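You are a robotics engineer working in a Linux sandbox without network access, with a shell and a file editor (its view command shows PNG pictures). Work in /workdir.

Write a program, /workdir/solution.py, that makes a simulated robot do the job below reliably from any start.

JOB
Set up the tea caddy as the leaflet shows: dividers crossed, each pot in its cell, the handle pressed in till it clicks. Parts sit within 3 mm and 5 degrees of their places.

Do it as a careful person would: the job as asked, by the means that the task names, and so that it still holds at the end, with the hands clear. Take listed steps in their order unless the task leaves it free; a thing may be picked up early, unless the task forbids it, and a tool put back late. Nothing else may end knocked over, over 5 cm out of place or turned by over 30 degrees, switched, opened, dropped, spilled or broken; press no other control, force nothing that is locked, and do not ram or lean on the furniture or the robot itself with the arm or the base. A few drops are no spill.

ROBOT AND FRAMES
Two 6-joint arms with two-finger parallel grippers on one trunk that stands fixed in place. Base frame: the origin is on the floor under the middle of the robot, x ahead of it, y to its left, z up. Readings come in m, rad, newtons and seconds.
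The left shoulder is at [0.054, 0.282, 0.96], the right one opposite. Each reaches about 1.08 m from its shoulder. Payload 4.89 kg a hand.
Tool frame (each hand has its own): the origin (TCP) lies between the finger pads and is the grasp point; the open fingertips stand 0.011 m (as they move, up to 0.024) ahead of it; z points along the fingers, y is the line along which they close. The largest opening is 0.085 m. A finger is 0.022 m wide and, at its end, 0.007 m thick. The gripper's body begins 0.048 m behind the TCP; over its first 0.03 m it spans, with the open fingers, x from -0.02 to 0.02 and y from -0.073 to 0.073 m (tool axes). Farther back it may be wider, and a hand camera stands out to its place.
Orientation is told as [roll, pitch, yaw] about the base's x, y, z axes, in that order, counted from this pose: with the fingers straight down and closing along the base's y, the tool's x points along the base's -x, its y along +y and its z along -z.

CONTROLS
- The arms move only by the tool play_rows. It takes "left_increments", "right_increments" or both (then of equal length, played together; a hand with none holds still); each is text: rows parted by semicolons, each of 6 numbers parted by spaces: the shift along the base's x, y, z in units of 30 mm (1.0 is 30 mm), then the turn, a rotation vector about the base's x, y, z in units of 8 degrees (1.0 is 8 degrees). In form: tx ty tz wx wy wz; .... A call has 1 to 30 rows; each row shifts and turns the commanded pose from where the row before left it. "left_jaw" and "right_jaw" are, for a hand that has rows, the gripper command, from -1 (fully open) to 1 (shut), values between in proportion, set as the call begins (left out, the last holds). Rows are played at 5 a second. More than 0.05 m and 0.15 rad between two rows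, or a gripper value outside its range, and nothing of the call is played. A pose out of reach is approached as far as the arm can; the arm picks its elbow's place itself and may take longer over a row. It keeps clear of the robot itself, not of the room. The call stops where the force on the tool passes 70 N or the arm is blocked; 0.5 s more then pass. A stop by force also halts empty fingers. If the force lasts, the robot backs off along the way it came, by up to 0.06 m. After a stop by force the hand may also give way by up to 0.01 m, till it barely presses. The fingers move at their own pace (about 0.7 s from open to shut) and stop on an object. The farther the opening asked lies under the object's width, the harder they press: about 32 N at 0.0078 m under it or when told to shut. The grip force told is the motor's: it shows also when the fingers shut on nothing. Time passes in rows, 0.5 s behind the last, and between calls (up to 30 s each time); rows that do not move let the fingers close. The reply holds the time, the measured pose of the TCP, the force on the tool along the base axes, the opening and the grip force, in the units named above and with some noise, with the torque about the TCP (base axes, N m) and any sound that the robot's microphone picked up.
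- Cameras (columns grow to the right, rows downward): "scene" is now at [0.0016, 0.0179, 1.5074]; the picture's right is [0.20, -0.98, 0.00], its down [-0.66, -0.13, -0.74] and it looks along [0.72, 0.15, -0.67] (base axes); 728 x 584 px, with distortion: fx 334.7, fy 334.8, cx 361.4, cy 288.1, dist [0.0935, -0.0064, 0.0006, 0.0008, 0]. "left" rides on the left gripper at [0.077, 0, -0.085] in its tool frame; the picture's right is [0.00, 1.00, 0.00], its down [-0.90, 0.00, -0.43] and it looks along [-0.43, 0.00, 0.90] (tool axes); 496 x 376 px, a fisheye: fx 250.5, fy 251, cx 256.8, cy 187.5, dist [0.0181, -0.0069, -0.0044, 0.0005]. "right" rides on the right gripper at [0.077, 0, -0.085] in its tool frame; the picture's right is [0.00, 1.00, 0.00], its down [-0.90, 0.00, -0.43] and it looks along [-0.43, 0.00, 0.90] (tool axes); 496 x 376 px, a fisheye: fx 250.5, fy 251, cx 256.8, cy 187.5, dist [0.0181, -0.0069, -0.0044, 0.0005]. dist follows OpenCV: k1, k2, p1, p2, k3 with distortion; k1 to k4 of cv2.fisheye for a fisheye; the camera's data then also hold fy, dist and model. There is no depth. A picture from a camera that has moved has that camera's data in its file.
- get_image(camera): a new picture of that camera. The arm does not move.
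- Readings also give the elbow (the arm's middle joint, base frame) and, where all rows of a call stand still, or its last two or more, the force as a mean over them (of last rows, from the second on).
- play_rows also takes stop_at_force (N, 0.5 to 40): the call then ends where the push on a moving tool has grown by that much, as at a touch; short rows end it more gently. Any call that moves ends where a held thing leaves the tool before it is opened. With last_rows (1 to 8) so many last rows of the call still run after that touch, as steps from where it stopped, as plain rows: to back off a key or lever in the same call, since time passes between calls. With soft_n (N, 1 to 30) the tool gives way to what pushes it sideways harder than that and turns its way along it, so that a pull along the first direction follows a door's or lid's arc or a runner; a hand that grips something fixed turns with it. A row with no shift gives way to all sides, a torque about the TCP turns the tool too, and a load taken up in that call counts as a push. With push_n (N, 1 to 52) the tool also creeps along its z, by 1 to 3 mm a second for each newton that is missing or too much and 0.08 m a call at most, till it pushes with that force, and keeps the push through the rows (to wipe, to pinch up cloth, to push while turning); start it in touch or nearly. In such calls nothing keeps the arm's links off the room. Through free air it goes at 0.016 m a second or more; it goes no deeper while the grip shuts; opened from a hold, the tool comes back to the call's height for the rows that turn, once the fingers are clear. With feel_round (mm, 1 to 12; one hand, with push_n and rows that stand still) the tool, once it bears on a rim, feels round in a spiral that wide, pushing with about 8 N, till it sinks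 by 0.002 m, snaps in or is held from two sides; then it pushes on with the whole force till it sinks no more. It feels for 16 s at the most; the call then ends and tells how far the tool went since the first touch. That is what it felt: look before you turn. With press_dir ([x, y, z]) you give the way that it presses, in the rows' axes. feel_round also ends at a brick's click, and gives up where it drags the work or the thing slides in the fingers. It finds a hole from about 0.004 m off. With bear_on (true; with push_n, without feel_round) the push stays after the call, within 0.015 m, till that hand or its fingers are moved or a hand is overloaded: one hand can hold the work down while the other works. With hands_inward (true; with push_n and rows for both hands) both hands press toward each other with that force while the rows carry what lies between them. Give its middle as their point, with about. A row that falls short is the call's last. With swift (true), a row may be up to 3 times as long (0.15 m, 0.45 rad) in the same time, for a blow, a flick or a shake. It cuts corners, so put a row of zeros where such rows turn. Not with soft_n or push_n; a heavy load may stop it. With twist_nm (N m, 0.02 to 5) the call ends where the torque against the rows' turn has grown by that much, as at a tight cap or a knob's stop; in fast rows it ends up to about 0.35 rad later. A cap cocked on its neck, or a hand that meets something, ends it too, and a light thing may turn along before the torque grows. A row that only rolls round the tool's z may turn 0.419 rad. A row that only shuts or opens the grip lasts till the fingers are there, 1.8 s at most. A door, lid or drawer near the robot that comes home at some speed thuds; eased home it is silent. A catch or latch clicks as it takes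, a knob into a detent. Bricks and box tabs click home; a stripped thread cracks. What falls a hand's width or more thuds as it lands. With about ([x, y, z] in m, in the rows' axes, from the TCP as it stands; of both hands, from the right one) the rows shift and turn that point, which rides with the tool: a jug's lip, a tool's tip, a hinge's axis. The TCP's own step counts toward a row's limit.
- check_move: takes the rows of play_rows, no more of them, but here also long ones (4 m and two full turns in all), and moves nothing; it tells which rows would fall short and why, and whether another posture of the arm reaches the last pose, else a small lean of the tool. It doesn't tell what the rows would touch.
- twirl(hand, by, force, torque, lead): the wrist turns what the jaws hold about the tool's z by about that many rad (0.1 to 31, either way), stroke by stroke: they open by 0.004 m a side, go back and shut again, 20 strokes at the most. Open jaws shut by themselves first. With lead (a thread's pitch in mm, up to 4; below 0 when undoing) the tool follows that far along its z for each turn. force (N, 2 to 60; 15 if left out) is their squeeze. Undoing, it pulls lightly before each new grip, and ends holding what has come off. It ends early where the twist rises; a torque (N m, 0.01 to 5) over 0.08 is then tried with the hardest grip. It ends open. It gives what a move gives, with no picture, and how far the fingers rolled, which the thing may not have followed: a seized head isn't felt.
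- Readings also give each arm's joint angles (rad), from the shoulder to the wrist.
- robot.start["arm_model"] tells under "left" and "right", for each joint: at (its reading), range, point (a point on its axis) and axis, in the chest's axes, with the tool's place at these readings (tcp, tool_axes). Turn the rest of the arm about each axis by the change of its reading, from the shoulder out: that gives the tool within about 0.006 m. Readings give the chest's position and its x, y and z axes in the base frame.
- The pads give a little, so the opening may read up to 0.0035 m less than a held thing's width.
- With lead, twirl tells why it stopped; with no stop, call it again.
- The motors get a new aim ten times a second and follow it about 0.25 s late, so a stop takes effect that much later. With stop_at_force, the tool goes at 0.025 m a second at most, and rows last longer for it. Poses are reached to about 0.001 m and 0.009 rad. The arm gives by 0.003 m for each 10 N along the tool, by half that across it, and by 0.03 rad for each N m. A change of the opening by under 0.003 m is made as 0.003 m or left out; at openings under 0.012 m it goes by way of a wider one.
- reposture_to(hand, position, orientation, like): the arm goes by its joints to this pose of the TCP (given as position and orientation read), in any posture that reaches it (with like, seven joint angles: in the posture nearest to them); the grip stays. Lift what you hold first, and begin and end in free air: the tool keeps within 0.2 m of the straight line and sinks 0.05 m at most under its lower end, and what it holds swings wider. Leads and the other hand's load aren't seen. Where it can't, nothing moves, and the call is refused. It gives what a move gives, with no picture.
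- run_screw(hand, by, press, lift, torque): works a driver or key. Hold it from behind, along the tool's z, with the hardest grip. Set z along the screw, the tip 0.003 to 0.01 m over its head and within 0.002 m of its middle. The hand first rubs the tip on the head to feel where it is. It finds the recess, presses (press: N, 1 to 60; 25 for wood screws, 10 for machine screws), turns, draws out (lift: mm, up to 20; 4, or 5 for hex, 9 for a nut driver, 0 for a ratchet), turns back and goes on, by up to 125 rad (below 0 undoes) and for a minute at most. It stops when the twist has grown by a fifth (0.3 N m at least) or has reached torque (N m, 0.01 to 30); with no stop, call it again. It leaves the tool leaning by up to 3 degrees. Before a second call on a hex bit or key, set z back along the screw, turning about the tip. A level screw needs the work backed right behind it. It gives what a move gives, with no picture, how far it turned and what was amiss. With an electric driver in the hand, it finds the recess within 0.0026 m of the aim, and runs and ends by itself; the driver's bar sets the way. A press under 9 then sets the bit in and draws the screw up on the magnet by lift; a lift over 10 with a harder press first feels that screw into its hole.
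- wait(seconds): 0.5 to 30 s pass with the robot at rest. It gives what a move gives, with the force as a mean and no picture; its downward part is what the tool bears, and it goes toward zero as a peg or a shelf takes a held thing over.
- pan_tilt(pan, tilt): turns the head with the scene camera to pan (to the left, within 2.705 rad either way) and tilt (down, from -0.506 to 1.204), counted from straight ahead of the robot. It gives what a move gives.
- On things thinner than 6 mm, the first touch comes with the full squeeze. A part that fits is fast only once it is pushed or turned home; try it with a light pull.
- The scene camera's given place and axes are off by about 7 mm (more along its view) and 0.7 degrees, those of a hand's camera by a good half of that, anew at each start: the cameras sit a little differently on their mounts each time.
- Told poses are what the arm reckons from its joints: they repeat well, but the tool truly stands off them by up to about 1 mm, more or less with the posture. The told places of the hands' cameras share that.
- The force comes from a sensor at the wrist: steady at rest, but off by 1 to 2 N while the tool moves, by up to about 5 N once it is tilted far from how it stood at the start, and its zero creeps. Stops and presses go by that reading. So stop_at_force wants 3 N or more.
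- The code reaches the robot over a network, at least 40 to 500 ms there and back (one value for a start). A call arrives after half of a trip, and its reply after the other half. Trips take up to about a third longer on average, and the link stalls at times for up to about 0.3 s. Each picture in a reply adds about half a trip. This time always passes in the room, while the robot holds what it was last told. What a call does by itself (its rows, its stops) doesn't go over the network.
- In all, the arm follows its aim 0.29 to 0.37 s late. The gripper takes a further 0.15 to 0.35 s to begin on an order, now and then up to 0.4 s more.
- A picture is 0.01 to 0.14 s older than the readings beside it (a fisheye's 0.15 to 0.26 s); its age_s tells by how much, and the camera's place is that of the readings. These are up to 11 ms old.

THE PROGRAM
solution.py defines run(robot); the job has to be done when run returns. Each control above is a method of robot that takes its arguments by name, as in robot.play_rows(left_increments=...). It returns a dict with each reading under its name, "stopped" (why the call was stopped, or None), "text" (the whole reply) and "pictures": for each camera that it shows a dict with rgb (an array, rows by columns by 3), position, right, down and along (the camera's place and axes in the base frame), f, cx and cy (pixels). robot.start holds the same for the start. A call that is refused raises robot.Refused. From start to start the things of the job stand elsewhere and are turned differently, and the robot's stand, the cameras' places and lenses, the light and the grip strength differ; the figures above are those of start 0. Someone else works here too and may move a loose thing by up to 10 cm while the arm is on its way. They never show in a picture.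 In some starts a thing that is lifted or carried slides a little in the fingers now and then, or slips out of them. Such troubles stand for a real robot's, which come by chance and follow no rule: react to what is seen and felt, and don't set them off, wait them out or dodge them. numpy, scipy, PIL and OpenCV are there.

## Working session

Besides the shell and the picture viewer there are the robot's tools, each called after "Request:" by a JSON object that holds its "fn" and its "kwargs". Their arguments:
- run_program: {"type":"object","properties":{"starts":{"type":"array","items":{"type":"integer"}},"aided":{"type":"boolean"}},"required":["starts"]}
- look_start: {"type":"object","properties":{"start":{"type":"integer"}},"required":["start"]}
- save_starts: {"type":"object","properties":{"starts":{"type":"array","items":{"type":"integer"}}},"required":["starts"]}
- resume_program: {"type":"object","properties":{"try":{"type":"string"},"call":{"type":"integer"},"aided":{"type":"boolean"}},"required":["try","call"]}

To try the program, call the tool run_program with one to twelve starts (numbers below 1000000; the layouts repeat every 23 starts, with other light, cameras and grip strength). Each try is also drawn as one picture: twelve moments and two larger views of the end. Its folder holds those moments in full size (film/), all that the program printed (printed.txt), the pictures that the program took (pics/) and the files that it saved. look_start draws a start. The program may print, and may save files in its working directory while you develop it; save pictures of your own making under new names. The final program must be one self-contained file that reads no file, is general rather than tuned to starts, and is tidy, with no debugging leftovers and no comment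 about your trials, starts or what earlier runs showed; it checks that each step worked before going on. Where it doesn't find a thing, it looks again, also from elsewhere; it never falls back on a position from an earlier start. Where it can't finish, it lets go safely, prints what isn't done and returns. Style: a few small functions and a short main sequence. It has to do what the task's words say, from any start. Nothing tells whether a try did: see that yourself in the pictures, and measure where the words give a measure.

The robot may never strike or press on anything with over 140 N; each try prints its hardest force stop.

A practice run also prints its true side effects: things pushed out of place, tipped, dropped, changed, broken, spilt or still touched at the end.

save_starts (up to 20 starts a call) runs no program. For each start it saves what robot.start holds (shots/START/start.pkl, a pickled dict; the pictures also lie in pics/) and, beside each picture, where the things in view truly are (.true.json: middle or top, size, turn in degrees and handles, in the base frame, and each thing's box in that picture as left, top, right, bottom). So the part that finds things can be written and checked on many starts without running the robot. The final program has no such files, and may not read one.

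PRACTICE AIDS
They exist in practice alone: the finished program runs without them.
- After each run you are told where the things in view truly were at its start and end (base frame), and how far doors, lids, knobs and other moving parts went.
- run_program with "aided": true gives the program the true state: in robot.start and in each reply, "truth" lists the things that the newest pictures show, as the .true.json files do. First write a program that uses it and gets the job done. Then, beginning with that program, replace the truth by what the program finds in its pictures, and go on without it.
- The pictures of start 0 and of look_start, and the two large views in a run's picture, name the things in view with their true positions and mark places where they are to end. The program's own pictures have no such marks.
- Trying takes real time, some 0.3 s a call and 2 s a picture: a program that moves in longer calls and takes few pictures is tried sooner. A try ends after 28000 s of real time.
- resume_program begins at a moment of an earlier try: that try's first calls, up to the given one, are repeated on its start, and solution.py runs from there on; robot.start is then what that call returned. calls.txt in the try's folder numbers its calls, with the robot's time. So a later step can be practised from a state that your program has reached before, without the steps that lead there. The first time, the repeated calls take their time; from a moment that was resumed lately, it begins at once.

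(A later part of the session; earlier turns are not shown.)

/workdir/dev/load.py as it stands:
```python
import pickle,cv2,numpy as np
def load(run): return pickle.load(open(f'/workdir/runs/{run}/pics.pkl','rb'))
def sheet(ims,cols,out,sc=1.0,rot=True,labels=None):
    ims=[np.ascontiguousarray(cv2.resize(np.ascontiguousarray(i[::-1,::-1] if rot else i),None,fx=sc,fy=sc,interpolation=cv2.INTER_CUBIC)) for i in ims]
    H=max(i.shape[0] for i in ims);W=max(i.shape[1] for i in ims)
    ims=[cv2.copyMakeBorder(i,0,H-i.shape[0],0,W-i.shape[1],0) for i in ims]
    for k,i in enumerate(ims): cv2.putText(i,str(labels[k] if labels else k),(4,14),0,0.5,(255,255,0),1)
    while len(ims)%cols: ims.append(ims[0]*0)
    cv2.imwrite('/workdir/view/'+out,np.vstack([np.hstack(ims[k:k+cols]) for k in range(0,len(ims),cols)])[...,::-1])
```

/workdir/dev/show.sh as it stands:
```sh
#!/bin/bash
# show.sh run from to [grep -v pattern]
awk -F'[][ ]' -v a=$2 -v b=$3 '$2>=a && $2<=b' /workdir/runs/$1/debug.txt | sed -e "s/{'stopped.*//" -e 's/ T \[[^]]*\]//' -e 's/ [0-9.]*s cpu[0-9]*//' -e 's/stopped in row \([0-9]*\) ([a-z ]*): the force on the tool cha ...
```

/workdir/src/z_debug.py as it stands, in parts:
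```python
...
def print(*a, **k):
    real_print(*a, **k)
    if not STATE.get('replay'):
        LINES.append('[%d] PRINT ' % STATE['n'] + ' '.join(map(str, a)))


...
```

```bash
cd /workdir; cat src/f_job.py src/z_debug.py
```

```text
# ---------------------------------------------------------------- handling the parts

IN_RACK = (4 * MM, 1.5 * MM, 0.05 * MM, 0.01, 0.0002, 0.02)
IN_PLACE = (2 * MM, 2 * MM, 0.3 * MM, 0.002, 0.002, 0.02)
CAUGHT = 16 * MM

# How a part may sit between the pads: as gripped, slid or twisted. For each, how far it may be
# off level (mm), in height (mm) and in turn (rad), and how much more clearly that must show.
SLIDES = {
    SHORT: ((0.01, 0.02, 0.0003, 0.0), (0.06, 2, 0.0003, 0.1), (0.12, 4, 0.05, 0.15)),
    LONG: ((0.01, 0.02, 0.0003, 0.0), (0.06, 2, 0.0003, 0.1), (0.12, 4, 0.05, 0.15)),
    HANDLE: ((0.02, 0.02, 0.0003, 0.0), (2, 2, 0.0003, 0.0), (4, 4, 0.05, 0.06)),
    POT: ((0.02, 0.02, 0.0003, 0.0), (0.06, 2, 0.0003, 0.0), (4, 4, 0.05, 0.09)),
}


def pick(scene, part, arm, grip):
    """Grips a part after a close look. False if it has moved, so that a new plan is needed."""
    if not arm.calibrated:
        calibrate(scene, arm)
    travel(scene, arm, part.pose @ grip.rock @ grip.tool, opening=grip.opening)
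    if not scene.confirm(arm, part.carrier or part):
        return False
    if part.carrier:
        part.local = frame(*part.local[:2, 3], part.seat[2, 3], yaw=heading(part.local))
        if scene.refine(part, IN_RACK, part.pose) < LIKELY:
            raise Mishap(f"the {part.name} is not where it was")
    goal = part.pose @ grip.rock @ grip.tool
    if not has_room(scene.things, goal, grip.opening, 0.0):
        return False
    over = backed_off(skyline(scene.things), hand_points(grip.opening), goal)
    arm.settle(over, 2)
    arm.probe((goal - over)[:3, 3], force=5, step=4 * MM)
    scene.misses.append(goal)
    shut_on(part, arm, grip, goal)
    scene.misses.clear()
    return True


def shut_on(part, arm, grip, goal):
    """Shuts the fingers, which should stand at `goal`, and checks that they hold the part."""
    if norm((arm.pose - goal)[:3, 3]) > 8 * MM:
        raise Mishap(f"the fingers met something on the way to the {part.name}")
    arm.go(opening=0.0, still=5)
    note('gripped', arm, part)  # dbg
    if abs(arm.opening - grip.width) > 3.5 * MM:
        raise Mishap(f"the {part.name} is not between the fingers")
    short = apply(inv(arm.pose), goal[:3, 3])
    part.carrier, part.local, arm.held_width = arm, frame(short[0], 0, short[2]) @ inv(grip.tool), arm.opening


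def check_grip(scene, part):
    """Measures how a part sits in the fingers, and returns the agreement. A slide must show clearly."""
    gripped, results = part.pose, []
    for slide, (level, height, turn, penalty) in itertools.product(np.arange(4) * 4 * MM, SLIDES[part.shape]):
        part.pose = raised(gripped, -slide)
        slack = (level * MM, 0.5 * MM, height * MM, 0.004, turn, 0.006)
        score = scene.refine(part, slack, pad_axes(part.carrier.pose))
        results.append((score - penalty - 0.05 * (slide > 0), part.local))
    score, part.local = max(results, key=cost_of)
    note('held', part, results)  # dbg
    return score


def hand_over(scene, part, given, taker, grip):
    """Passes a part from the hand that holds it by the grip `given` to the other hand."""
    giver = part.carrier
    pose = meeting(scene, part.shape, {giver: given, taker: grip})
    if pose is None:
        raise Mishap(f"there is no room to pass the {part.name} on")
    travel(scene, giver, pose @ inv(part.local))
    travel(scene, taker, part.pose @ grip.tool @ frame(z=-0.1), opening=grip.opening + RELEASE, alone=False)
    try:
        taker.settle(part.pose @ grip.tool @ frame(z=-0.045), 1)
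        scene.look(scene.left)
        check_grip(scene, part)
        goal = part.pose @ grip.tool
        taker.settle(goal @ frame(z=-0.04), 1)
        taker.probe(0.04 * goal[:3, 2], force=5, step=4 * MM)
        shut_on(part, taker, grip, goal)
    finally:
        free = scene.partner(part.carrier)
        free.go(opening=(grip if free is taker else given).opening + RELEASE, still=4)
        free.go(free.aim @ frame(z=-0.1), step=0.015)


def push(scene, part):
    """Pushes a fallen part gently out of a tight spot with the fingertips."""
    arm, start, shift = plan_push(scene, part)
    note('say', 'DRAG', part.name, fmt(start @ DOWN), np.round(shift * 1e3))  # dbg
    travel(scene, arm, start, opening=NARROW)
    arm.sink(start[2, 3], step=4 * MM)
    arm.probe(shift, force=6, step=4 * MM)
    part.pose = frame(*shift) @ part.pose
    arm.go(frame(*-0.01 * unit(shift)) @ raised(arm.aim, 0.005))


def within_reach(scene, part, targets):
    """The first target that suits the way the part is held, turned as is easiest for the arm."""
    arm, heights = part.carrier, skyline(scene.others(part))
    for target in (target for target in targets if arm.calibrated or not target.carrier):
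        turn = best_turn(scene, arm, part, pose_of(target), inv(part.local), arm.held_width + RELEASE, heights)[1]
        if turn is not None:
            return target._replace(place=target.place @ turn)
    lay_down(scene, part)
    raise Mishap(f"no place for the {part.name} was in reach")


def take_aim(scene, part, target):
    """Holds the part just over a target, corrected by close looks. False if the target has moved."""
    arm = part.carrier
    travel(scene, arm, pose_of(target) @ inv(part.local))
    for tries in (1, 4) if target.depth and part.shape is not POT else (2,):
        if not target.carrier:
            scene.look(arm)
        elif not scene.confirm(arm, target.carrier):
            return False
        if arm.calibrated and check_grip(scene, part) < 0.3 and part.shape is not POT:
            lay_down(scene, part)
            raise Mishap(f"the {part.name} sat askew in the fingers")
        arm.settle(raised(pose_of(target), target.depth + 0.018) @ inv(part.local), tries)
    return True


def lower(part, target):
    """Lowers the held part, feeling round where it catches. True if it came down to the target."""
    arm = part.carrier
    height = (pose_of(target) @ inv(part.local))[2, 3]
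    arm.sink(height - 6 * MM)
    note('lowered', arm, height)  # dbg
    for radius in (2, 3):
        if target.depth and arm.holds_on and arm.pose[2, 3] > height + CAUGHT:
            arm.go(push_n=6, feel_round=radius, press_dir=[0, 0, -1])
            note('lowered', arm, height)  # dbg
    if not arm.holds_on:
        raise Mishap(f"the {part.name} slipped out")
    if target.depth and 2.5 * MM < arm.pose[2, 3] - height < CAUGHT:
        arm.sink(height - 6 * MM, force=10)
        note('lowered', arm, height)  # dbg
    return arm.pose[2, 3] < height + CAUGHT


def press(arm):
    """Pushes down, harder each time, until a click is heard. False if there is none."""
    for force in (25, 32, 40):
        arm.sink(arm.pose[2, 3] - 0.03, force=force, step=3 * MM)
        if arm.reply.get("heard"):
            return True
    return False


def let_go(scene, arm):
    """Opens the fingers a little and lifts the hand clear."""
    arm.go(opening=arm.opening + RELEASE, still=4)
    travel(scene, arm, arm.aim, alone=False)


def lay_down(scene, part):
    """Lays a part on a free spot of the table, just as it is held."""
    arm = part.carrier
    goals = [pose @ inv(part.local) for pose in free_spots(scene, part, arm.aim @ part.local)]
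    travel(scene, arm, next((goal for goal in goals if arm.strain(goal) < np.inf), arm.aim))
    arm.sink(TABLE_HEIGHT, step=4 * MM)
    part.ride(None)
    let_go(scene, arm)


def put(scene, part, targets):
    """Sets the held part down at the first target in reach. True if it is seen or heard to sit there."""
    arm = part.carrier
    for attempt in range(3):
        target = within_reach(scene, part, targets)
        in_line = not attempt and part.misfit(raised(pose_of(target), (part.pose - pose_of(target))[2, 3])) < 2 * MM
        if (in_line or take_aim(scene, part, target)) and lower(part, target):
            break
    else:
        raise Mishap(f"the {part.name} did not go in")
    clicked = part.shape is HANDLE and target.carrier is scene.caddy and press(arm)
    seated = (part.pose - pose_of(target))[2, 3] < 3 * MM
    part.carrier, part.seat, part.local = target.carrier, target.place, target.place
    let_go(scene, arm)
    if arm.calibrated and target.carrier:
        scene.confirm(arm, target.carrier)
        seated &= scene.refine(part, IN_PLACE, part.pose) > LIKELY and part.misfit(pose_of(target)) < TOLERANCE
    return seated or clicked


def advance(scene, part, target, waiting):
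    """Takes a part to its target; a fallen one first to a stopover. False if it needs a new look then."""
    fallen, stops = tilt(part.pose) > 15 * DEG, stopovers(scene, part)
    targets = stops + [target] if fallen else [target] + stops
    steps = plan(scene, part, targets)
    aside = hindrance(scene, part, waiting, not steps)
    if aside:
        note('say', 'DRAG ASIDE', aside[0].name, fmt(pose_of(aside[1])))  # dbg
        bring(scene, *aside, (part, *waiting))
        return False
    if not steps:
        push(scene, part)
        return False
    note('plan', part, steps)  # dbg
    if not pick(scene, part, *steps[0]):
        return True
    for (_, given), step in itertools.pairwise(steps):
        hand_over(scene, part, given, *step)
    return put(scene, part, targets) and not fallen


def recover(scene, part, target):
    """Sets the part down if it is still held, or else frees the hands and finds it. True if its pose is known."""
    if part.carrier in scene.arms and part.carrier.holds_on:
        return put(scene, part, stopovers(scene, part) + [target])
    part.ride(None)
    for arm in scene.arms:
        let_go(scene, arm)
    scene.find_lost(part, [pose_of(target)] + [scene.rack.pose @ slot for slot in [part.slot] if slot is not None])
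    if part.misfit(pose_of(target)) < TOLERANCE and not (target.depth and part.shape is HANDLE):
        part.ride(target.carrier)
        part.seat = target.place
    return True


def bring(scene, part, target, waiting=()):
    """Takes a part to a target, while other parts may wait for that. After a mishap it goes on from there."""
    known = True
    for _ in range(24):
        if known and part.carrier is target.carrier and np.allclose(part.seat[:, 3], target.place[:, 3]):
            return
        try:
            known = advance(scene, part, target, waiting) if known else recover(scene, part, target)
        except Mishap as mishap:
            print(f"Trying again: {mishap}.")
            known = False
    raise Stuck(f"the {part.name} could not be put in its place")


def assemble(scene):
    """Puts the parts into the caddy in the leaflet's order."""
    handle = scene.parts[-1]
    for part in scene.parts:
        if part.shape is LONG and part.carrier is scene.rack and part.gap(handle) < 0.045:
            # The handle stands too close behind the long divider for the hand.
            bring(scene, handle, Target(scene.rack, HANDLE_ASIDE))
        bring(scene, part, Target(scene.caddy, part.home, HANDLING[part.shape].depth))


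def withdraw(scene):
    """Lays down whatever is still held and takes both hands away."""
    for arm in scene.arms:
        for part in scene.riders(arm):
            lay_down(scene, part)
    for arm in scene.arms:
        travel(scene, arm, arm.rest)


def run(robot):
    scene = Scene(robot)
    note('scene', scene)  # dbg
    try:
        survey(scene)
        assemble(scene)
    except (Stuck, Mishap, robot.Refused) as reason:
        undone = ", ".join(part.name for part in scene.parts if part.carrier is not scene.caddy)
        print(f"Stopped, as {reason}. Not in place: {undone}.")
    with contextlib.suppress(Mishap, robot.Refused):
        withdraw(scene)


# ---- development only
import pickle, resource, time, traceback, warnings
warnings.filterwarnings('ignore', message='Gimbal')
LOG = dict(calls=[], notes=[])
LINES = []
STATE = dict(n=0, t=0.0, truth={}, robot=None)


def fmt(T):
    return '(%.1f %.1f %.1f | %.2f %.2f %.2f)' % (*T[:3, 3] * 1e3, *Rotation.from_matrix(T[:3, :3]).as_euler('xyz', degrees=True))


def note(kind, *a):
    def say(*t):
        line = ' '.join(map(str, ('[%d %.1fs cpu%.0f]' % (STATE['n'], STATE['t'], time.process_time()), *t)))
        LINES.append(line)
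        if STATE.get('replay'):
            print(line)
    if kind == 'go':
        arm, goal, opt = a
        r, h = arm.reply, arm.hand
        extra = {k: v for k, v in r.items() if not k.startswith(('left_', 'right_', 'chest', 'head', 'left joints', 'right joints')) and k not in ('text', 'time_s', 'stopped', 'truth', 'pictures')}
        say('  go', h[0], fmt(goal @ DOWN), 'err', np.round((arm.pose - goal)[:3, 3] * 1e3, 1), np.round(turn_between(goal, arm.pose) * 1e3), 'F', r[h + '_ft_force'], 'T', r[h + '_wrist_torque'], 'w %.1f' % (arm.opening * 1e3), r[h + '_grasp_force'], opt or '', (r['stopped'] or '')[:90], extra or '')
    elif kind == 'match':
        views, thing, score, pose, radius = a
        say('  match', thing.name, 'r%.2f' % radius, '%.2f' % score, fmt(pose), 'd', np.round((pose - thing.pose)[:3, 3] * 1e3, 1))
    elif kind == 'view':
        pass
    elif kind == 'refine':
        scene, part, slack = a
        if not isinstance(part.carrier, Arm):
            say('  refine', part.name, '%.2f' % agreement(scene.view, part, scene.others(part)), fmt(part.pose), 'local', fmt(part.local))
    elif kind == 'held':
        part, results = a
        say('  held', part.name, fmt(part.pose), 'tool', fmt(inv(part.local) @ DOWN), 'pick', int(np.argmax([r[0] for r in results])), np.round([r[0] for r in results], 2).tolist())
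    elif kind == 'tumbled':
        views, part, score, pose, centre = a
        say('TUMBLED', part.name, '%.2f' % score, fmt(pose), 'middle', np.round(apply(pose, part.shape.middle) * 1e3, 1), 'views', len(views), 'truth', [(np.round(v[0] * 1e3), v[2]['yaw'], v[2]['tilt']) for k, v in STATE['truth'].items() if part.name.split()[-2:][0] in k and (part.shape is not POT or k == part.name)])
    elif kind == 'calibrated':
        say('calibrated', a[0].hand, fmt(a[0].correction), 'caddy', fmt(a[1].pose), np.round(a[2], 2), 'along', a[3])
    elif kind == 'lettering':
        if a[1] is not None: say('lettering', a[0], '%.3f' % a[1], 'heading %.1f' % np.degrees(a[2]))
    elif kind == 'plan':
        part, steps = a
        STATE['part'] = part.name
        say('PLAN', part.name, *[('%s cost %.2f w %.0f' % (arm.hand, g.cost, g.width * 1e3), fmt(g.rock @ g.tool @ DOWN)) for arm, g in steps])
    elif kind == 'gripped':
        say('gripped', a[1].name, 'w %.1f' % (a[0].opening * 1e3))
    elif kind == 'lowered':
        say('lowered to %.1f mm over its seat' % ((a[0].pose[2, 3] - a[1]) * 1e3))
    elif kind == 'scene':
        STATE['scene'] = a[0]
    elif kind == 'say':
        say(*a)
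    else:
        LOG['notes'].append((kind, STATE['n'], a))
    if kind in ('view', 'match', 'refine', 'held', 'tumbled') and 'hook' in STATE:
        STATE['hook'](kind, *a)


def watch(reply):
    """Prints what truly changed: in the tool's frame for a held thing."""
    reply = STATE['reading'] = {**STATE.get('reading', {}), **reply}
    things = reply.get('truth') or []
    things = things if isinstance(things, list) else things.get('things', [])
    known = STATE['truth']
    for t in things:
        name, c = t['name'], np.array(t.get('centre', [0, 0, 0]))
        if name.startswith('green mailer'):
            continue
        if name == 'short divider':
            pair = [k for k in known if k.startswith(name)]
            mates = [u for u in things if u['name'] == name]
            if len(pair) < 2 and all(norm(known[k][0] - c) > 0.02 for k in pair):
                name += str(len(pair))
            elif len(mates) == 2 and len(pair) == 2:
                o = np.array([u for u in mates if u is not t][0]['centre'])
                a, b = (known[k][0] for k in pair)
                name = pair[0] if min(norm(a - c), norm(b - o)) <= min(norm(b - c), norm(a - o)) else pair[1]
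            else:
                name = min(pair, key=lambda k: norm(known[k][0] - c))
        local = None
        for h in ('left', 'right'):
            T = frame(*reply[h + '_position'], *reply[h + '_orientation']) @ DOWN
            q = apply(inv(T), c)
            if reply[h + '_grasp_force'] > 10 and reply[h + '_width'] > 0.002 and norm(q) < 0.09 and abs(q[1]) < 0.006 and t['name'].replace('caddy ', '') in STATE.get('part', '').replace('first ', '').replace('second ', '').split('|'):
                local = q
        if name in known:
            c0, l0, t0 = known[name]
            if local is not None and l0 is not None:
                if norm(local - l0) > 0.0022 or (abs(t['tilt'] - t0['tilt']) > 2 and t['tilt'] > t0['tilt']):
                    note('say', '    TRUTH SLID', name, np.round(l0 * 1e3, 1), '->', np.round(local * 1e3, 1), 'tilt', t['tilt'])
                else:
                    local = l0
            elif norm(c - c0) > 0.0018 or abs(t['tilt'] - t0['tilt']) > 1 or abs(wrap((t['yaw'] - t0['yaw']) * DEG)) > 2.5 * DEG:
                if l0 is None and local is None:
                    note('say', '    TRUTH MOVED', name, np.round(c0 * 1e3), t0['yaw'], '->', np.round(c * 1e3), t['yaw'], 'tilt', t['tilt'])
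            if l0 is not None and local is None:
                note('say', '    TRUTH LEFT', name, np.round(c * 1e3), t['yaw'], 'tilt', t['tilt'])
        known[name] = c, local, t


class Recorder:
    def __init__(self, robot):
        self.robot, self.start, self.Refused = robot, robot.start, robot.Refused
        LOG['start'] = dict(robot.start)
        LOG['calls'].clear()
        STATE.update(n=0, dropped=collections.Counter())
        STATE['truth'] = {}
        self.random = np.random.default_rng(int(abs(robot.start['left_position'][0] * 1e4) + abs(robot.start['right_position'][1] * 1e7)) + SEED)
        watch(robot.start)
        self.drops = DROPS if isinstance(DROPS, dict) else {p.name: int(self.random.random() < DROPS[p.shape is POT]) for p in leaflet()}

    def call(self, name, **kw):
        if STATE['n'] >= CAP:
            raise KeyError('CAP reached')
        reply = getattr(self.robot, name)(**kw)
        STATE['n'] += 1
        STATE['t'] = reply.get('time_s', STATE['t'])
        LOG['calls'].append((name, kw, dict(reply)))
        watch(reply)
        return reply

    def __getattr__(self, name):
        return functools.partial(self.call, name)

    def play_rows(self, **kw):
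        scene = STATE.get('scene')
        for arm in scene.arms:
            key = arm.hand + '_increments'
            for part in scene.riders(arm):
                rows = kw.get(key, '').split(';')
                flat = np.array([[float(v) for v in r.split()] for r in rows if r]).reshape(-1, 6)
                if STATE['dropped'][part.name] < self.drops.get(part.name, 0) and len(kw) == 1 and len(flat) and norm(flat[:, :2].sum(0)) > 2 and STATE.get('dropping'):
                    STATE['dropped'][part.name] += 1
                    k = int(self.random.integers(3, min(len(rows) - 2, 9 if self.random.random() < 0.65 else 99)))
                    self.call('play_rows', **{key: ';'.join(rows[:k])})
                    note('say', 'INJECTED DROP', part.name, 'row', k, 'of', len(rows))
                    self.call('play_rows', **{key: ';'.join(rows[k:k + 2]), arm.hand + '_jaw': float(1 - 2 * (arm.opening + 0.003) / 0.085)})
                    reply = dict(self.call('play_rows', **{key: ';'.join(['0 0 0 0 0 0'] * 4), arm.hand + '_jaw': 1.0}))
                    reply['stopped'] = 'injected'
                    return reply
        return self.call('play_rows', **kw)


real_run, real_bring, real_print, real_take_aim = run, bring, print, take_aim


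def take_aim(scene, part, target):
    STATE['dropping'] = True
    try:
        return real_take_aim(scene, part, target)
    finally:
        STATE['dropping'] = False


def bring(scene, part, *a):
    if ONLY and part.name not in ONLY:
        return
    try:
        real_bring(scene, part, *a)
    except Stuck as stuck:
        if not GO_ON:
            raise
        print('STUCK', stuck)
        for arm in scene.arms:
            if scene.riders(arm):
                raise
        if part.shape is POT and part.pose[2, 3] < 0:
            part.carrier, part.local = None, frame(z=-9)


def print(*a, **k):
    real_print(*a, **k)
    if not STATE.get('replay'):
        LINES.append('[%d] PRINT ' % STATE['n'] + ' '.join(map(str, a)))


GO_ON, SEED, ONLY, DROPS, CAP, RESUME = False, 0, (), {}, 520, None
#CONFIG


def resumed(robot):
    d = pickle.load(open(f'/workdir/cases/{RESUME}.pkl', 'rb'))
    now, robot.start = robot.start, d['start']
    sc = Scene(robot); allc = sc.things + list(sc.arms); note('scene', sc)
    for t, (c, seat, local) in zip(sc.things, d['snap']['things']): t.carrier, t.seat, t.local = (None if c is None else allc[c]), seat, local
    for a, (c, cal, lim) in zip(sc.arms, d['snap']['arms']):
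        a.correction, a.calibrated, a.swing_limit = c, cal, lim; a.read(now); a.aim = a.pose
    pts = d['snap']['spread']
    if len(pts) < 20:
        pts = np.vstack([sc.caddy.points[:, :2], sc.rack.points[:, :2]] + [p + np.c_[np.cos(np.arange(12) * 30 * DEG), np.sin(np.arange(12) * 30 * DEG)] * 0.025 for p in pts[2:]])
    sc.spread = ConvexHull(pts)
    part = sc.things[d['part']]; part.carrier = None; part.pose = d['pose']; STATE['part'] = part.name
    for t in sc.things:
        if t.seat is None: t.seat = np.eye(4)
    target = Target(sc.caddy, part.home, HANDLING[part.shape].depth)
    recover(sc, part, target)
    real_bring(sc, part, target)
    assemble(sc)
    withdraw(sc)


def run(robot):
    try:
        (resumed if RESUME else real_run)(Recorder(robot))
    except KeyError as e:
        print(repr(e))
    except Exception:
        print(traceback.format_exc()[-600:])
    if not STATE.get('replay'):
        LOG['config'] = GO_ON, SEED, ONLY, DROPS
        pickle.dump(LOG, open('log.pkl', 'wb'))
        note('say', 'rss', resource.getrusage(0).ru_maxrss // 1024)
        open('debug.txt', 'w').write('\n'.join(LINES) + '\n')
        LINES.clear()
```

```bash
cd /workdir; cat dev/w2.py; ls cases | head -80; ls dev; ls runs | tail -20; cat dev/dump.py; cat dev/story.sh
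```

```text
from case import *
from PIL import Image
ims=[]
for n in ('w_128','w_136','w_146'):
    d=pickle.load(open(f'/workdir/cases/{n}.pkl','rb'))
    sc,part,views,d=case(n); sc.left.read(d['reply']); part.carrier=(sc.things+list(sc.arms))[d['snap']['things'][4][0]]; part.local=d['snap']['things'][4][2]
    v=sc.view=views[0]; p0=part.pose; out=[]
    for dx in range(-12,25,3):
        part.pose=p0@frame(dx*MM)
        if n=='w_128':
            s=sc.refine(part,IN_RACK,part.pose); out.append('%d: %.2f x %.1f y %.1f roll %.1f'%(dx,s,*part.local[:2,3]*1e3,np.degrees(np.arcsin(part.local[2,1]))))
        else:
            s=sc.refine(part,(4*MM,0.5*MM,0.02*MM,0.004,0.0003,0.006),pad_axes(sc.left.pose)); out.append('%d: %.2f x %.1f'%(dx,s,(inv(p0)@part.pose)[0,3]*1e3))
    print(n,*out,sep=' | '); part.pose=p0
    ims.append(overlay(v,[part],sc=2)[150:650,200:800])
Image.fromarray(np.hstack(ims)).save('/workdir/view/cases.png')
017_start18_0043.pkl
018_start17_0030.pkl
018_start17_0050.pkl
018_start17_0070.pkl
018_start17_0088.pkl
018_start19_0029.pkl
018_start19_0050.pkl
018_start19_0071.pkl
018_start19_0157.pkl
018_start19_0222.pkl
018_start20_0030.pkl
018_start20_0051.pkl
018_start20_0068.pkl
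018_start20_0085.pkl
018_start20_0102.pkl
018_start20_0119.pkl
018_start20_0135.pkl
018_start20_0376.pkl
018_start20_0410.pkl
018_start20_0481.pkl
018_start20_0510.pkl
018_start20_0526.pkl
018_start21_0068.pkl
018_start21_0131.pkl
018_start21_0168.pkl
018_start21_0203.pkl
018_start21_0304.pkl
018_start21_0318.pkl
018_start21_0332.pkl
018_start21_0340.pkl
018_start21_0348.pkl
018_start21_0356.pkl
018_start21_0364.pkl
018_start21_0370.pkl
018_start21_0378.pkl
018_start21_0397.pkl
018_start21_0471.pkl
019_start10_0029.pkl
019_start10_0065.pkl
019_start10_0111.pkl
019_start10_0157.pkl
019_start10_0204.pkl
019_start10_0242.pkl
019_start10_0274.pkl
019_start10_0324.pkl
019_start17_0029.pkl
019_start17_0084.pkl
019_start17_0131.pkl
019_start17_0150.pkl
019_start17_0166.pkl
019_start19_0029.pkl
019_start19_0064.pkl
019_start19_0101.pkl
019_start19_0134.pkl
019_start19_0184.pkl
019_start19_0235.pkl
019_start19_0303.pkl
019_start3_0029.pkl
019_start3_0067.pkl
019_start3_0112.pkl
019_start3_0148.pkl
019_start3_0181.pkl
019_start3_0227.pkl
019_start3_0279.pkl
019_start3_0332.pkl
022_start9_0115.pkl
023_start28_0028.pkl
023_start28_0045.pkl
023_start28_0061.pkl
023_start28_0101.pkl
023_start28_0147.pkl
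023_start30_0052.pkl
023_start30_0084.pkl
023_start30_0101.pkl
023_start30_0152.pkl
023_start30_0254.pkl
023_start30_0299.pkl
024_start37_0028.pkl
024_start37_0074.pkl
024_start37_0104.pkl
brief.sh
caddy.par
case.py
col.py
core.py
data.py
dimfit.py
dump.py
edge.py
ends.py
ends2.py
f1.py
f2.py
f3.py
f4.py
heldpots.py
hp.py
hp2.py
hp3.py
hp4.py
hp5.py
hp6.py
hp7.py
lib0.py
lib1.py
load.py
mont.py
q1.py
q2.py
q3.py
q4.py
r1.py
rack.par
replay.py
show.sh
story.sh
summ.py
summ2.py
t1.py
t10.py
t2.py
t3.py
t4.py
t5.py
t6.py
t7.py
t8.py
t9.py
u1.py
u2.py
u3.py
v1.py
v2.py
v3.py
vis0.py
w1.py
w2.py
026_start41
026_start42
026_start43
026_start44
026_start45
026_start46
027_start47
027_start48
027_start49
027_start50
027_start51
027_start52
027_start53
027_start54
027_start55
027_start56
027_start57
027_start58
028_start51
029_start47
"""Replays a run and keeps the scene at each search for a lost part."""
from replay import *
import os
os.makedirs('/workdir/cases',exist_ok=True)
def snap(scene):
    idx={id(t):i for i,t in enumerate(scene.things+list(scene.arms))}
    return dict(things=[(idx.get(id(t.carrier)),t.seat,t.local.copy()) for t in scene.things],
      arms=[(a.correction.copy(),a.calibrated,a.swing_limit) for a in scene.arms], spread=scene.spread.points)
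for name in sys.argv[1:]:
    def hook(kind,*a):
        if kind=='tumbled':
            views,part,score,pose,centre=a; sc=STATE['scene']; n=STATE['n']
            start={k:v for k,v in LOG['start'].items()}
            pickle.dump(dict(start=start,snap=snap(sc),part=sc.things.index(part),pose=pose,score=score,centre=centre,
               views=[(v.picture,v.opening) for v in views],truth={k:v[2] for k,v in STATE['truth'].items()}),open(f'/workdir/cases/{name}_{n:04d}.pkl','wb'))
    name,_,upto=name.partition(':')
    replay(name,int(upto or 10**9),hook=hook); print(name,STATE['n'],flush=True)
#!/bin/bash
# story.sh run [from] : the main events
grep -E "STOCK|PLAN|DRAG|TUMBLED|PRINT|INJECT|gripped|lowered|LEFT" runs/$1/debug.txt | sed -E 's/\[([0-9]+) [^]]*cpu([0-9]+)\]/\1/; s/ +/ /g; s/first short divider/S1/; s/second short divider/S2/; s/long divider/L/; s/ pot//; s/ mm over its seat//; s/lowered to/low/; s/array//g; s/views [0-9] //; s/Trying again: //' | awk -v f=${2:-0} '{n=$1; gsub(/[^0-9]/,"",n); if (n+0>=f) print}' | python -c "
import sys,re
out=''
for l in sys.stdin:
    l=l.strip()
    if 'PLAN' in l: l=re.sub(r\", '\(.*?\)'\",'',l).replace(\"'\",'').replace('cost ','')
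    if 'gripped' in l: l=re.sub(r'gripped .* w','g',l)
    if 'LEFT' in l: continue
    if 'TUMBLED' in l: l=re.sub(r'\(\S+ \S+ \S+ \|','(',l)[:${W:-170}]
    out+=('\n' if re.search('PLAN|TUMB|DRAG|STOCK',l) else '; ')+l
print(out)
"
```

```bash
cd /workdir; W=200 dev/story.sh 029_start47 | head -120
```

```text
12 TUMBLED S2 0.69 ( 66.11 6.91 174.92) middle [736.2 375.3 762.6] truth []
12 DRAG S2 (817.9 368.0 790.8 | 0.00 0.00 -95.08) [-31. 3. -0.]
28 TUMBLED S2 0.70 ( 65.73 8.04 175.27) middle [715.5 377.2 760.4] truth []
28 PLAN S2 (left 1.29 w 42) (right 0.06 w 5) (left 0.00 w 5); 34 g 42.1; [35] PRINT the S2 slipped out.
47 TUMBLED S2 0.66 ( 89.54 10.42 -169.53) middle [700.4 332.8 752.9] truth []
47 PLAN S2 (left 0.20 w 42) (right 0.06 w 5) (left 0.00 w 5); 53 g 42.1; 60 g 5.0; 70 g 5.0; 78 low -0.5
93 TUMBLED S2 0.67 ( -0.40 0.34 -6.49) middle [796.8 353. 769.3] truth []
93 PLAN S2 (left 0.71 w 5); 99 g 5.0; 109 low 0.1
112 PLAN handle (left 0.02 w 18); 118 g 18.0; 123 low -1.0
126 PLAN L (left 0.55 w 5); 132 g 4.7; 140 low 37.2; 141 low 22.0; 142 low 20.9; 149 low 26.3; 150 low 20.7; 151 low 19.5; 160 low 20.5; 161 low 20.2; 162 low 19.9; [162] PRINT the L did not go in.; 170 low 20.3; 171 low 19.8; 172 low 19.2; 181 low 20.2; 182 low 19.9; 183 low 19.6; 189 low 20.4; 190 low 19.5; 191 low 19.4; [191] PRINT the L did not go in.; 192 low 19.6; 193 low 19.1; 194 low 19.2; 200 low 19.3; 201 low 19.4; 202 low 18.5; 211 low 19.2; 212 low 18.8; 213 low 18.4; [213] PRINT the L did not go in.; 222 low 18.9; 223 low 18.5; 224 low 17.8; 230 low 14.9; 231 low 14.9
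246 TUMBLED L 0.72 ( -1.89 10.10 15.18) middle [795.5 134.3 799.7] truth []
246 PLAN L (left 0.41 w 5); 251 g 4.7; 258 low 0.5
261 PLAN handle (left 0.04 w 18); 266 g 17.6; 272 low 0.0
```

```bash
cd /workdir; cat dev/case.py; ls cases | tail -30; W=215 dev/show.sh 029_start47 126 142
```

```text
from core import *
from load import sheet
def case(name):
    d=pickle.load(open(f'/workdir/cases/{name}.pkl','rb'))
    class R: start=d['start']
    sc=Scene(R); allc=sc.things+list(sc.arms)
    for t,(c,seat,local) in zip(sc.things,d['snap']['things']): t.carrier,t.seat,t.local=(None if c is None else allc[c]),seat,local
    for a,(c,cal,lim) in zip(sc.arms,d['snap']['arms']): a.correction,a.calibrated,a.swing_limit=c,cal,lim
    pts=d['snap']['spread']; views=[]
    if len(pts)<20:
        ring=np.c_[np.cos(np.arange(12)*30*DEG),np.sin(np.arange(12)*30*DEG)]*0.025
        pts=np.vstack([sc.caddy.points[:,:2],sc.rack.points[:,:2]]+[p+ring for p in pts[2:]])
    sc.spread=ConvexHull(pts)
    for pic,op in d['views']:
        sc.left.opening=op; views.append(View(pic,sc.left))
    part=sc.things[d['part']]; part.carrier=None; part.pose=d['pose']
    return sc,part,views,d
def crop(view,things,centre,half=70,sc=3):
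    im=overlay(view,things,sc); u,v=(view.pixels(centre[None])[0]*sc).astype(int); h=half*sc
    im=cv2.copyMakeBorder(im,h,h,h,h,cv2.BORDER_CONSTANT); u=np.clip(u,0,im.shape[1]-2*h); v=np.clip(v,0,im.shape[0]-2*h)
    return im[v:v+2*h,u:u+2*h]
def home(sc,part): return Target(sc.caddy,part.home,HANDLING[part.shape].depth)
027_start51_0138.pkl
027_start51_0155.pkl
027_start51_0184.pkl
027_start51_0192.pkl
027_start51_0200.pkl
027_start51_0208.pkl
027_start51_0216.pkl
027_start51_0234.pkl
027_start51_0250.pkl
027_start51_0258.pkl
027_start51_0276.pkl
027_start51_0284.pkl
027_start51_0292.pkl
027_start51_0310.pkl
027_start51_0326.pkl
027_start51_0334.pkl
027_start51_0342.pkl
027_start51_0358.pkl
held_023_start23.hp
held_023_start24.hp
held_023_start25.hp
held_023_start26.hp
held_023_start27.hp
held_023_start28.hp
held_023_start29.hp
held_023_start30.hp
w_128.pkl
w_136.pkl
w_146.pkl
w_155.pkl
[126]   match rack r0.02 0.62 (800.2 379.4 739.9 | 0.00 0.00 -6.39) d [ 0.6  0.3 -0.1]
[126]   refine handle 0.88 (793.4 318.7 747.5 | 0.00 -0.03 -6.40) local (0.0 -61.0 7.5 | 0.00 -0.03 -0.00)
[126] PLAN long divider ('left cost 0.55 w 5', '(0.0 3.8 42.0 | -6.00 0.00 0.00)')
[127]   go l (802.6 400.7 853.8 | -6.00 -0.00 -6.39) err [-0.8  0.3 -0.4] [-1.  0. -1.] F [0.9, 0.0, 0.3] w 17.6 0.0   
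[128]   match rack r0.02 0.54 (800.4 379.0 740.4 | -0.00 0.00 -6.39) d [ 0.2 -0.3  0.4]
[128]   refine long divider 0.46 (814.2 390.6 748.0 | 2.20 -0.00 -6.39) local (12.4 13.0 8.0 | 2.20 -0.00 0.00)
[129]   go l (815.0 397.0 855.0 | -3.80 -0.00 -6.39) err [ 0.4 -0.1  0.2] [-1.  3.  2.] F [0.2, 0.2, 0.2] w 17.6 0.1   
[130]   go l (815.0 397.0 855.0 | -3.80 -0.00 -6.39) err [ 0.2 -0.2 -0.1] [-1.  3. -0.] F [0.8, 0.5, 0.1] w 17.6 0.1   
[131]   go l (814.6 392.6 790.1 | -3.86 0.11 -6.41) err [ 0.3 -0.5 -0.1] [-0.  1. -0.] F [0.1, 0.5, 0.3] w 17.6 0.0 {'stop_at_force': 5}  
[132]   go l (814.6 392.6 790.1 | -3.86 0.11 -6.41) err [ 0.2 -0.6  0. ] [-0.  1. -0.] F [0.3, -0.2, 0.2] w 4.7 33.1   
[132] gripped long divider w 4.7
[133]   go l (829.0 140.7 868.1 | 0.00 0.00 9.10) err [-0.3 -0.4 -0. ] [-4. -6.  2.] F [0.2, 0.6, -0.2] w 4.7 33.0   
[134]   match rack r0.02 0.60 (799.2 380.9 740.3 | -0.00 -0.00 -6.00) d [-1.2  1.9  0.3]
[134]   match caddy r0.02 0.78 (828.9 140.5 740.1 | 0.00 0.00 9.04) d [ 0.3 -0.2  0.1]
[134]   held long divider (828.6 139.7 822.0 | -0.53 -0.29 9.39) tool (0.4 0.1 46.1 | 0.24 0.00 -0.16) pick 3 [0.69, 0.6, 0.56, 0.73, 0.63, 0.58, 0.7, 0.63, 0.57, 0.66, 0.61, 0.58]
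[135]   go l (829.3 140.7 856.1 | 0.24 0.00 8.88) err [0.6 0.  0.2] [6. 3. 0.] F [0.0, 0.5, 0.6] w 4.7 32.9   
[136]   match coffee pot r0.02 0.62 (845.8 -91.2 740.1 | 0.00 -0.00 11.44) d [ 1.1 -1.9  0.1]
[136]   match caddy r0.02 0.78 (828.9 140.5 740.2 | -0.00 0.00 9.06) d [ 0.  -0.   0.2]
[136]   held long divider (829.4 140.7 810.2 | 0.28 0.11 9.11) tool (0.4 0.2 46.1 | 0.35 0.00 -0.23) pick 0 [0.8, 0.71, 0.66, 0.72, 0.65, 0.61, 0.67, 0.63, 0.61, 0.62, 0.6, 0.61]
[137]   go l (829.3 140.7 856.1 | 0.35 0.00 8.82) err [-0.8 -0.2  0.1] [3. 0. 1.] F [0.1, 0.4, 0.3] w 4.7 33.0   
[138]   go l (829.3 140.7 856.1 | 0.35 0.00 8.82) err [ 0.6 -0.1 -0.5] [-6. -1.  0.] F [0.2, 0.4, -0.4] w 4.7 33.0   
[139]   go l (829.3 140.7 856.1 | 0.35 0.00 8.82) err [ 0.4 -0.1  0.3] [ 3. -2.  1.] F [0.2, -0.1, 0.2] w 4.7 33.1   
[140]   go l (829.6 140.6 797.8 | 0.46 -0.07 8.86) err [-0.4 -0.  35.5] [-0.  8.  1.] F [0.0, -0.1, 0.2] w 4.7 32.7 {'stop_at_force': 4} TOUCH
[140] lowered to 37.2 mm over its seat
[141]   go l (829.2 140.6 833.3 | 0.52 0.40 8.94) err [  1.5  -0.1 -15.2] [-12.  81.  -6.] F [-0.1, 0.4, 1.7] w 4.7 32.9 {'push_n': 6, 'feel_round': 2, 'press_dir': [0, 0, -1]} stopped in row 2 (left hand): it sank 
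[141] lowered to 22.0 mm over its seat
[142]   go l (830.7 140.5 818.1 | 0.52 5.10 8.59) err [ 2.5  1.2 -1.1] [  0.  -3. -14.] F [-0.6, -0.3, 6.4] w 5.0 32.9 {'push_n': 6, 'feel_round': 3, 'press_dir': [0, 0, -1]}  {'the left tool went since the first to
[142] lowered to 20.9 mm over its seat
```

```bash
cd /workdir/dev; ls ../cases | grep start47; python - <<'E'
import pickle
s=pickle.load(open('/workdir/cases/027_start47_0061.pkl','rb'))['start']
for n in ('w_128','w_136','w_146','w_155'):
    d=pickle.load(open(f'/workdir/cases/{n}.pkl','rb')); d['start']=s; pickle.dump(d,open(f'/workdir/cases/{n}.pkl','wb')); print(d.keys())
E
cat core.py | head -30; python w2.py
```

```text
027_start47_0045.pkl
027_start47_0061.pkl
027_start47_0078.pkl
027_start47_0096.pkl
027_start47_0112.pkl
027_start47_0128.pkl
027_start47_0146.pkl
027_start47_0163.pkl
027_start47_0179.pkl
027_start47_0187.pkl
027_start47_0203.pkl
dict_keys(['start', 'snap', 'part', 'pose', 'views', 'reply'])
dict_keys(['start', 'snap', 'part', 'pose', 'views', 'reply'])
dict_keys(['start', 'snap', 'part', 'pose', 'views', 'reply'])
dict_keys(['start', 'snap', 'part', 'pose', 'views', 'reply'])
import glob
for _f in sorted(glob.glob('/workdir/src/[a-y]_*.py')): exec(compile(open(_f).read(),_f,'exec'))
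class FakeArm:
    def __init__(s,read,h,pic,correction=None):
        s.opening=read[h+'_width']; s.correction=np.eye(4) if correction is None else correction
        T=frame(*read[h+'_position'],*read[h+'_orientation'])@DOWN
        s.mount=inv(T)@View(pic).told
def overlay(view,things,sc=3,gain=1.3):
    im=cv2.resize(np.clip(view.rgb*gain,0,255).astype(np.uint8),None,fx=sc,fy=sc,interpolation=cv2.INTER_CUBIC)
    m=cv2.resize(view.free.astype(np.uint8),None,fx=sc,fy=sc,interpolation=cv2.INTER_NEAREST)
    cv2.drawContours(im,cv2.findContours(m,cv2.RETR_LIST,cv2.CHAIN_APPROX_NONE)[0],-1,(255,0,255),1)
    for t in things:
        if t.pose is None: continue
        for q in visible_outline(view,t.shape,t.pose,[o for o in things if o is not t and o.pose is not None])[1]:
            x,y=np.round((q+0.5)*sc-0.5).astype(int); im[max(y,0):y+1+(sc>2),max(x,0):x+1+(sc>2)]=(0,255,255)
    return im
def note(*a): pass
import pickle,json,time,sys
def truth(s):
    tr={}
    for c in('scene','left','right'):
        for t in json.load(open(f'/workdir/shots/{s}/pics/000_{c}.true.json'))['things']: tr[t['name']]=t
    return tr
def true_scene(s):
    class R: start=pickle.load(open(f'/workdir/shots/{s}/start.pkl','rb'))
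    sc=Scene(R); tr=truth(s)
    P=lambda n: frame(*tr[n]['centre'][:2],.74,yaw=tr[n]['yaw']*DEG)
    sc.caddy.pose=P('tea caddy'); sc.rack.pose=P('caddy handle')@frame(y=-0.051)
    assert norm(sc.parts[-1].pose[:2,3]-tr['caddy handle']['centre'][:2])<0.004
    for p in sc.parts:
w_128 | -12: 0.46 x -5.5 y 12.5 roll 2.0 | -9: 0.48 x 0.9 y 12.5 roll 2.0 | -6: 0.48 x 1.4 y 12.5 roll 2.0 | -3: 0.48 x 1.5 y 12.5 roll 2.0 | 0: 0.46 x 12.8 y 12.7 roll 2.2 | 3: 0.47 x 16.0 y 12.8 roll 2.3 | 6: 0.47 x 19.8 y 12.8 roll 2.3 | 9: 0.46 x 21.7 y 12.8 roll 2.3 | 12: 0.46 x 24.1 y 12.8 roll 2.3 | 15: 0.47 x 28.5 y 12.8 roll 2.3 | 18: 0.48 x 30.3 y 12.8 roll 2.3 | 21: 0.48 x 30.7 y 12.8 roll 2.3 | 24: 0.48 x 30.7 y 12.8 roll 2.3
w_136 | -12: 0.77 x -13.6 | -9: 0.77 x -8.7 | -6: 0.79 x -5.0 | -3: 0.78 x -3.1 | 0: 0.80 x -0.8 | 3: 0.80 x 1.0 | 6: 0.81 x 5.6 | 9: 0.80 x 7.3 | 12: 0.78 x 12.0 | 15: 0.76 x 14.4 | 18: 0.75 x 18.6 | 21: 0.75 x 20.2 | 24: 0.74 x 25.0
w_146 | -12: 0.71 x -13.9 | -9: 0.72 x -8.6 | -6: 0.73 x -6.2 | -3: 0.75 x -3.0 | 0: 0.76 x -0.6 | 3: 0.75 x 1.2 | 6: 0.78 x 6.2 | 9: 0.78 x 8.6 | 12: 0.74 x 12.8 | 15: 0.74 x 14.3 | 18: 0.72 x 18.8 | 21: 0.71 x 21.6 | 24: 0.73 x 24.9
```

View /workdir/view/cases.png

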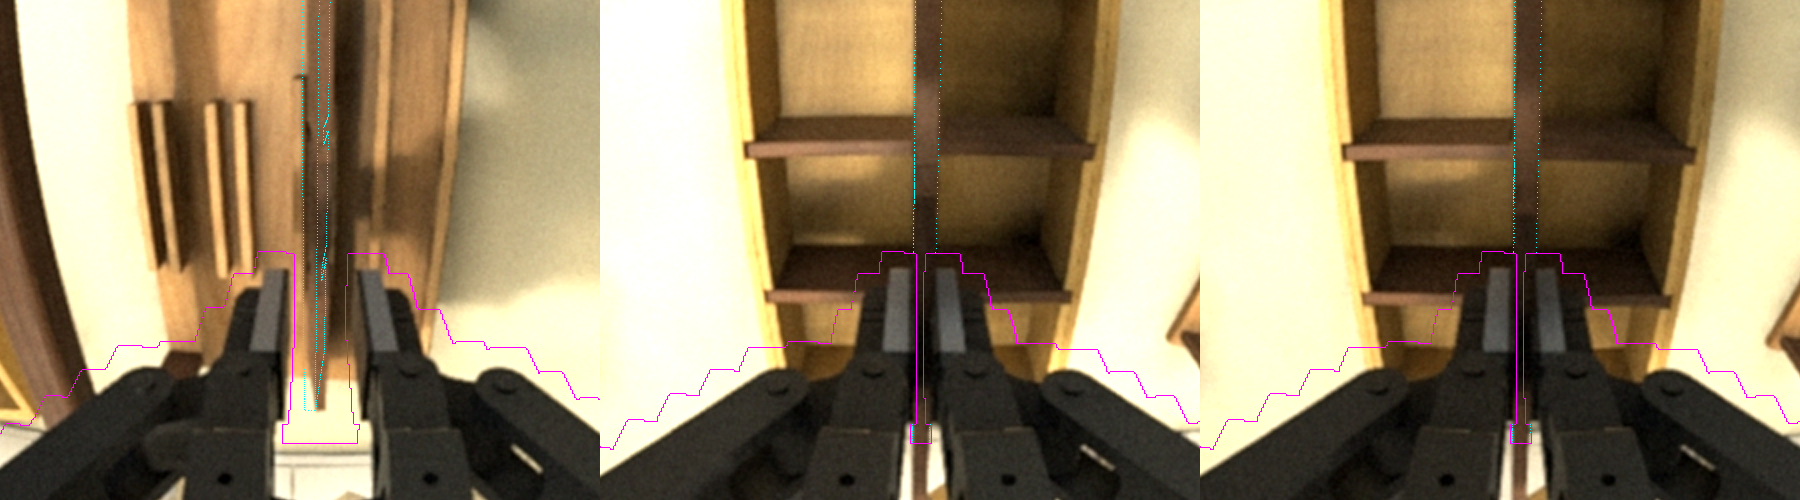

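```bash
cd /workdir/dev; sed -i 's/\[150:650,200:800\]/[0:650,250:750]/' w2.py; python w2.py >/dev/null
```

```text
(no output)
```

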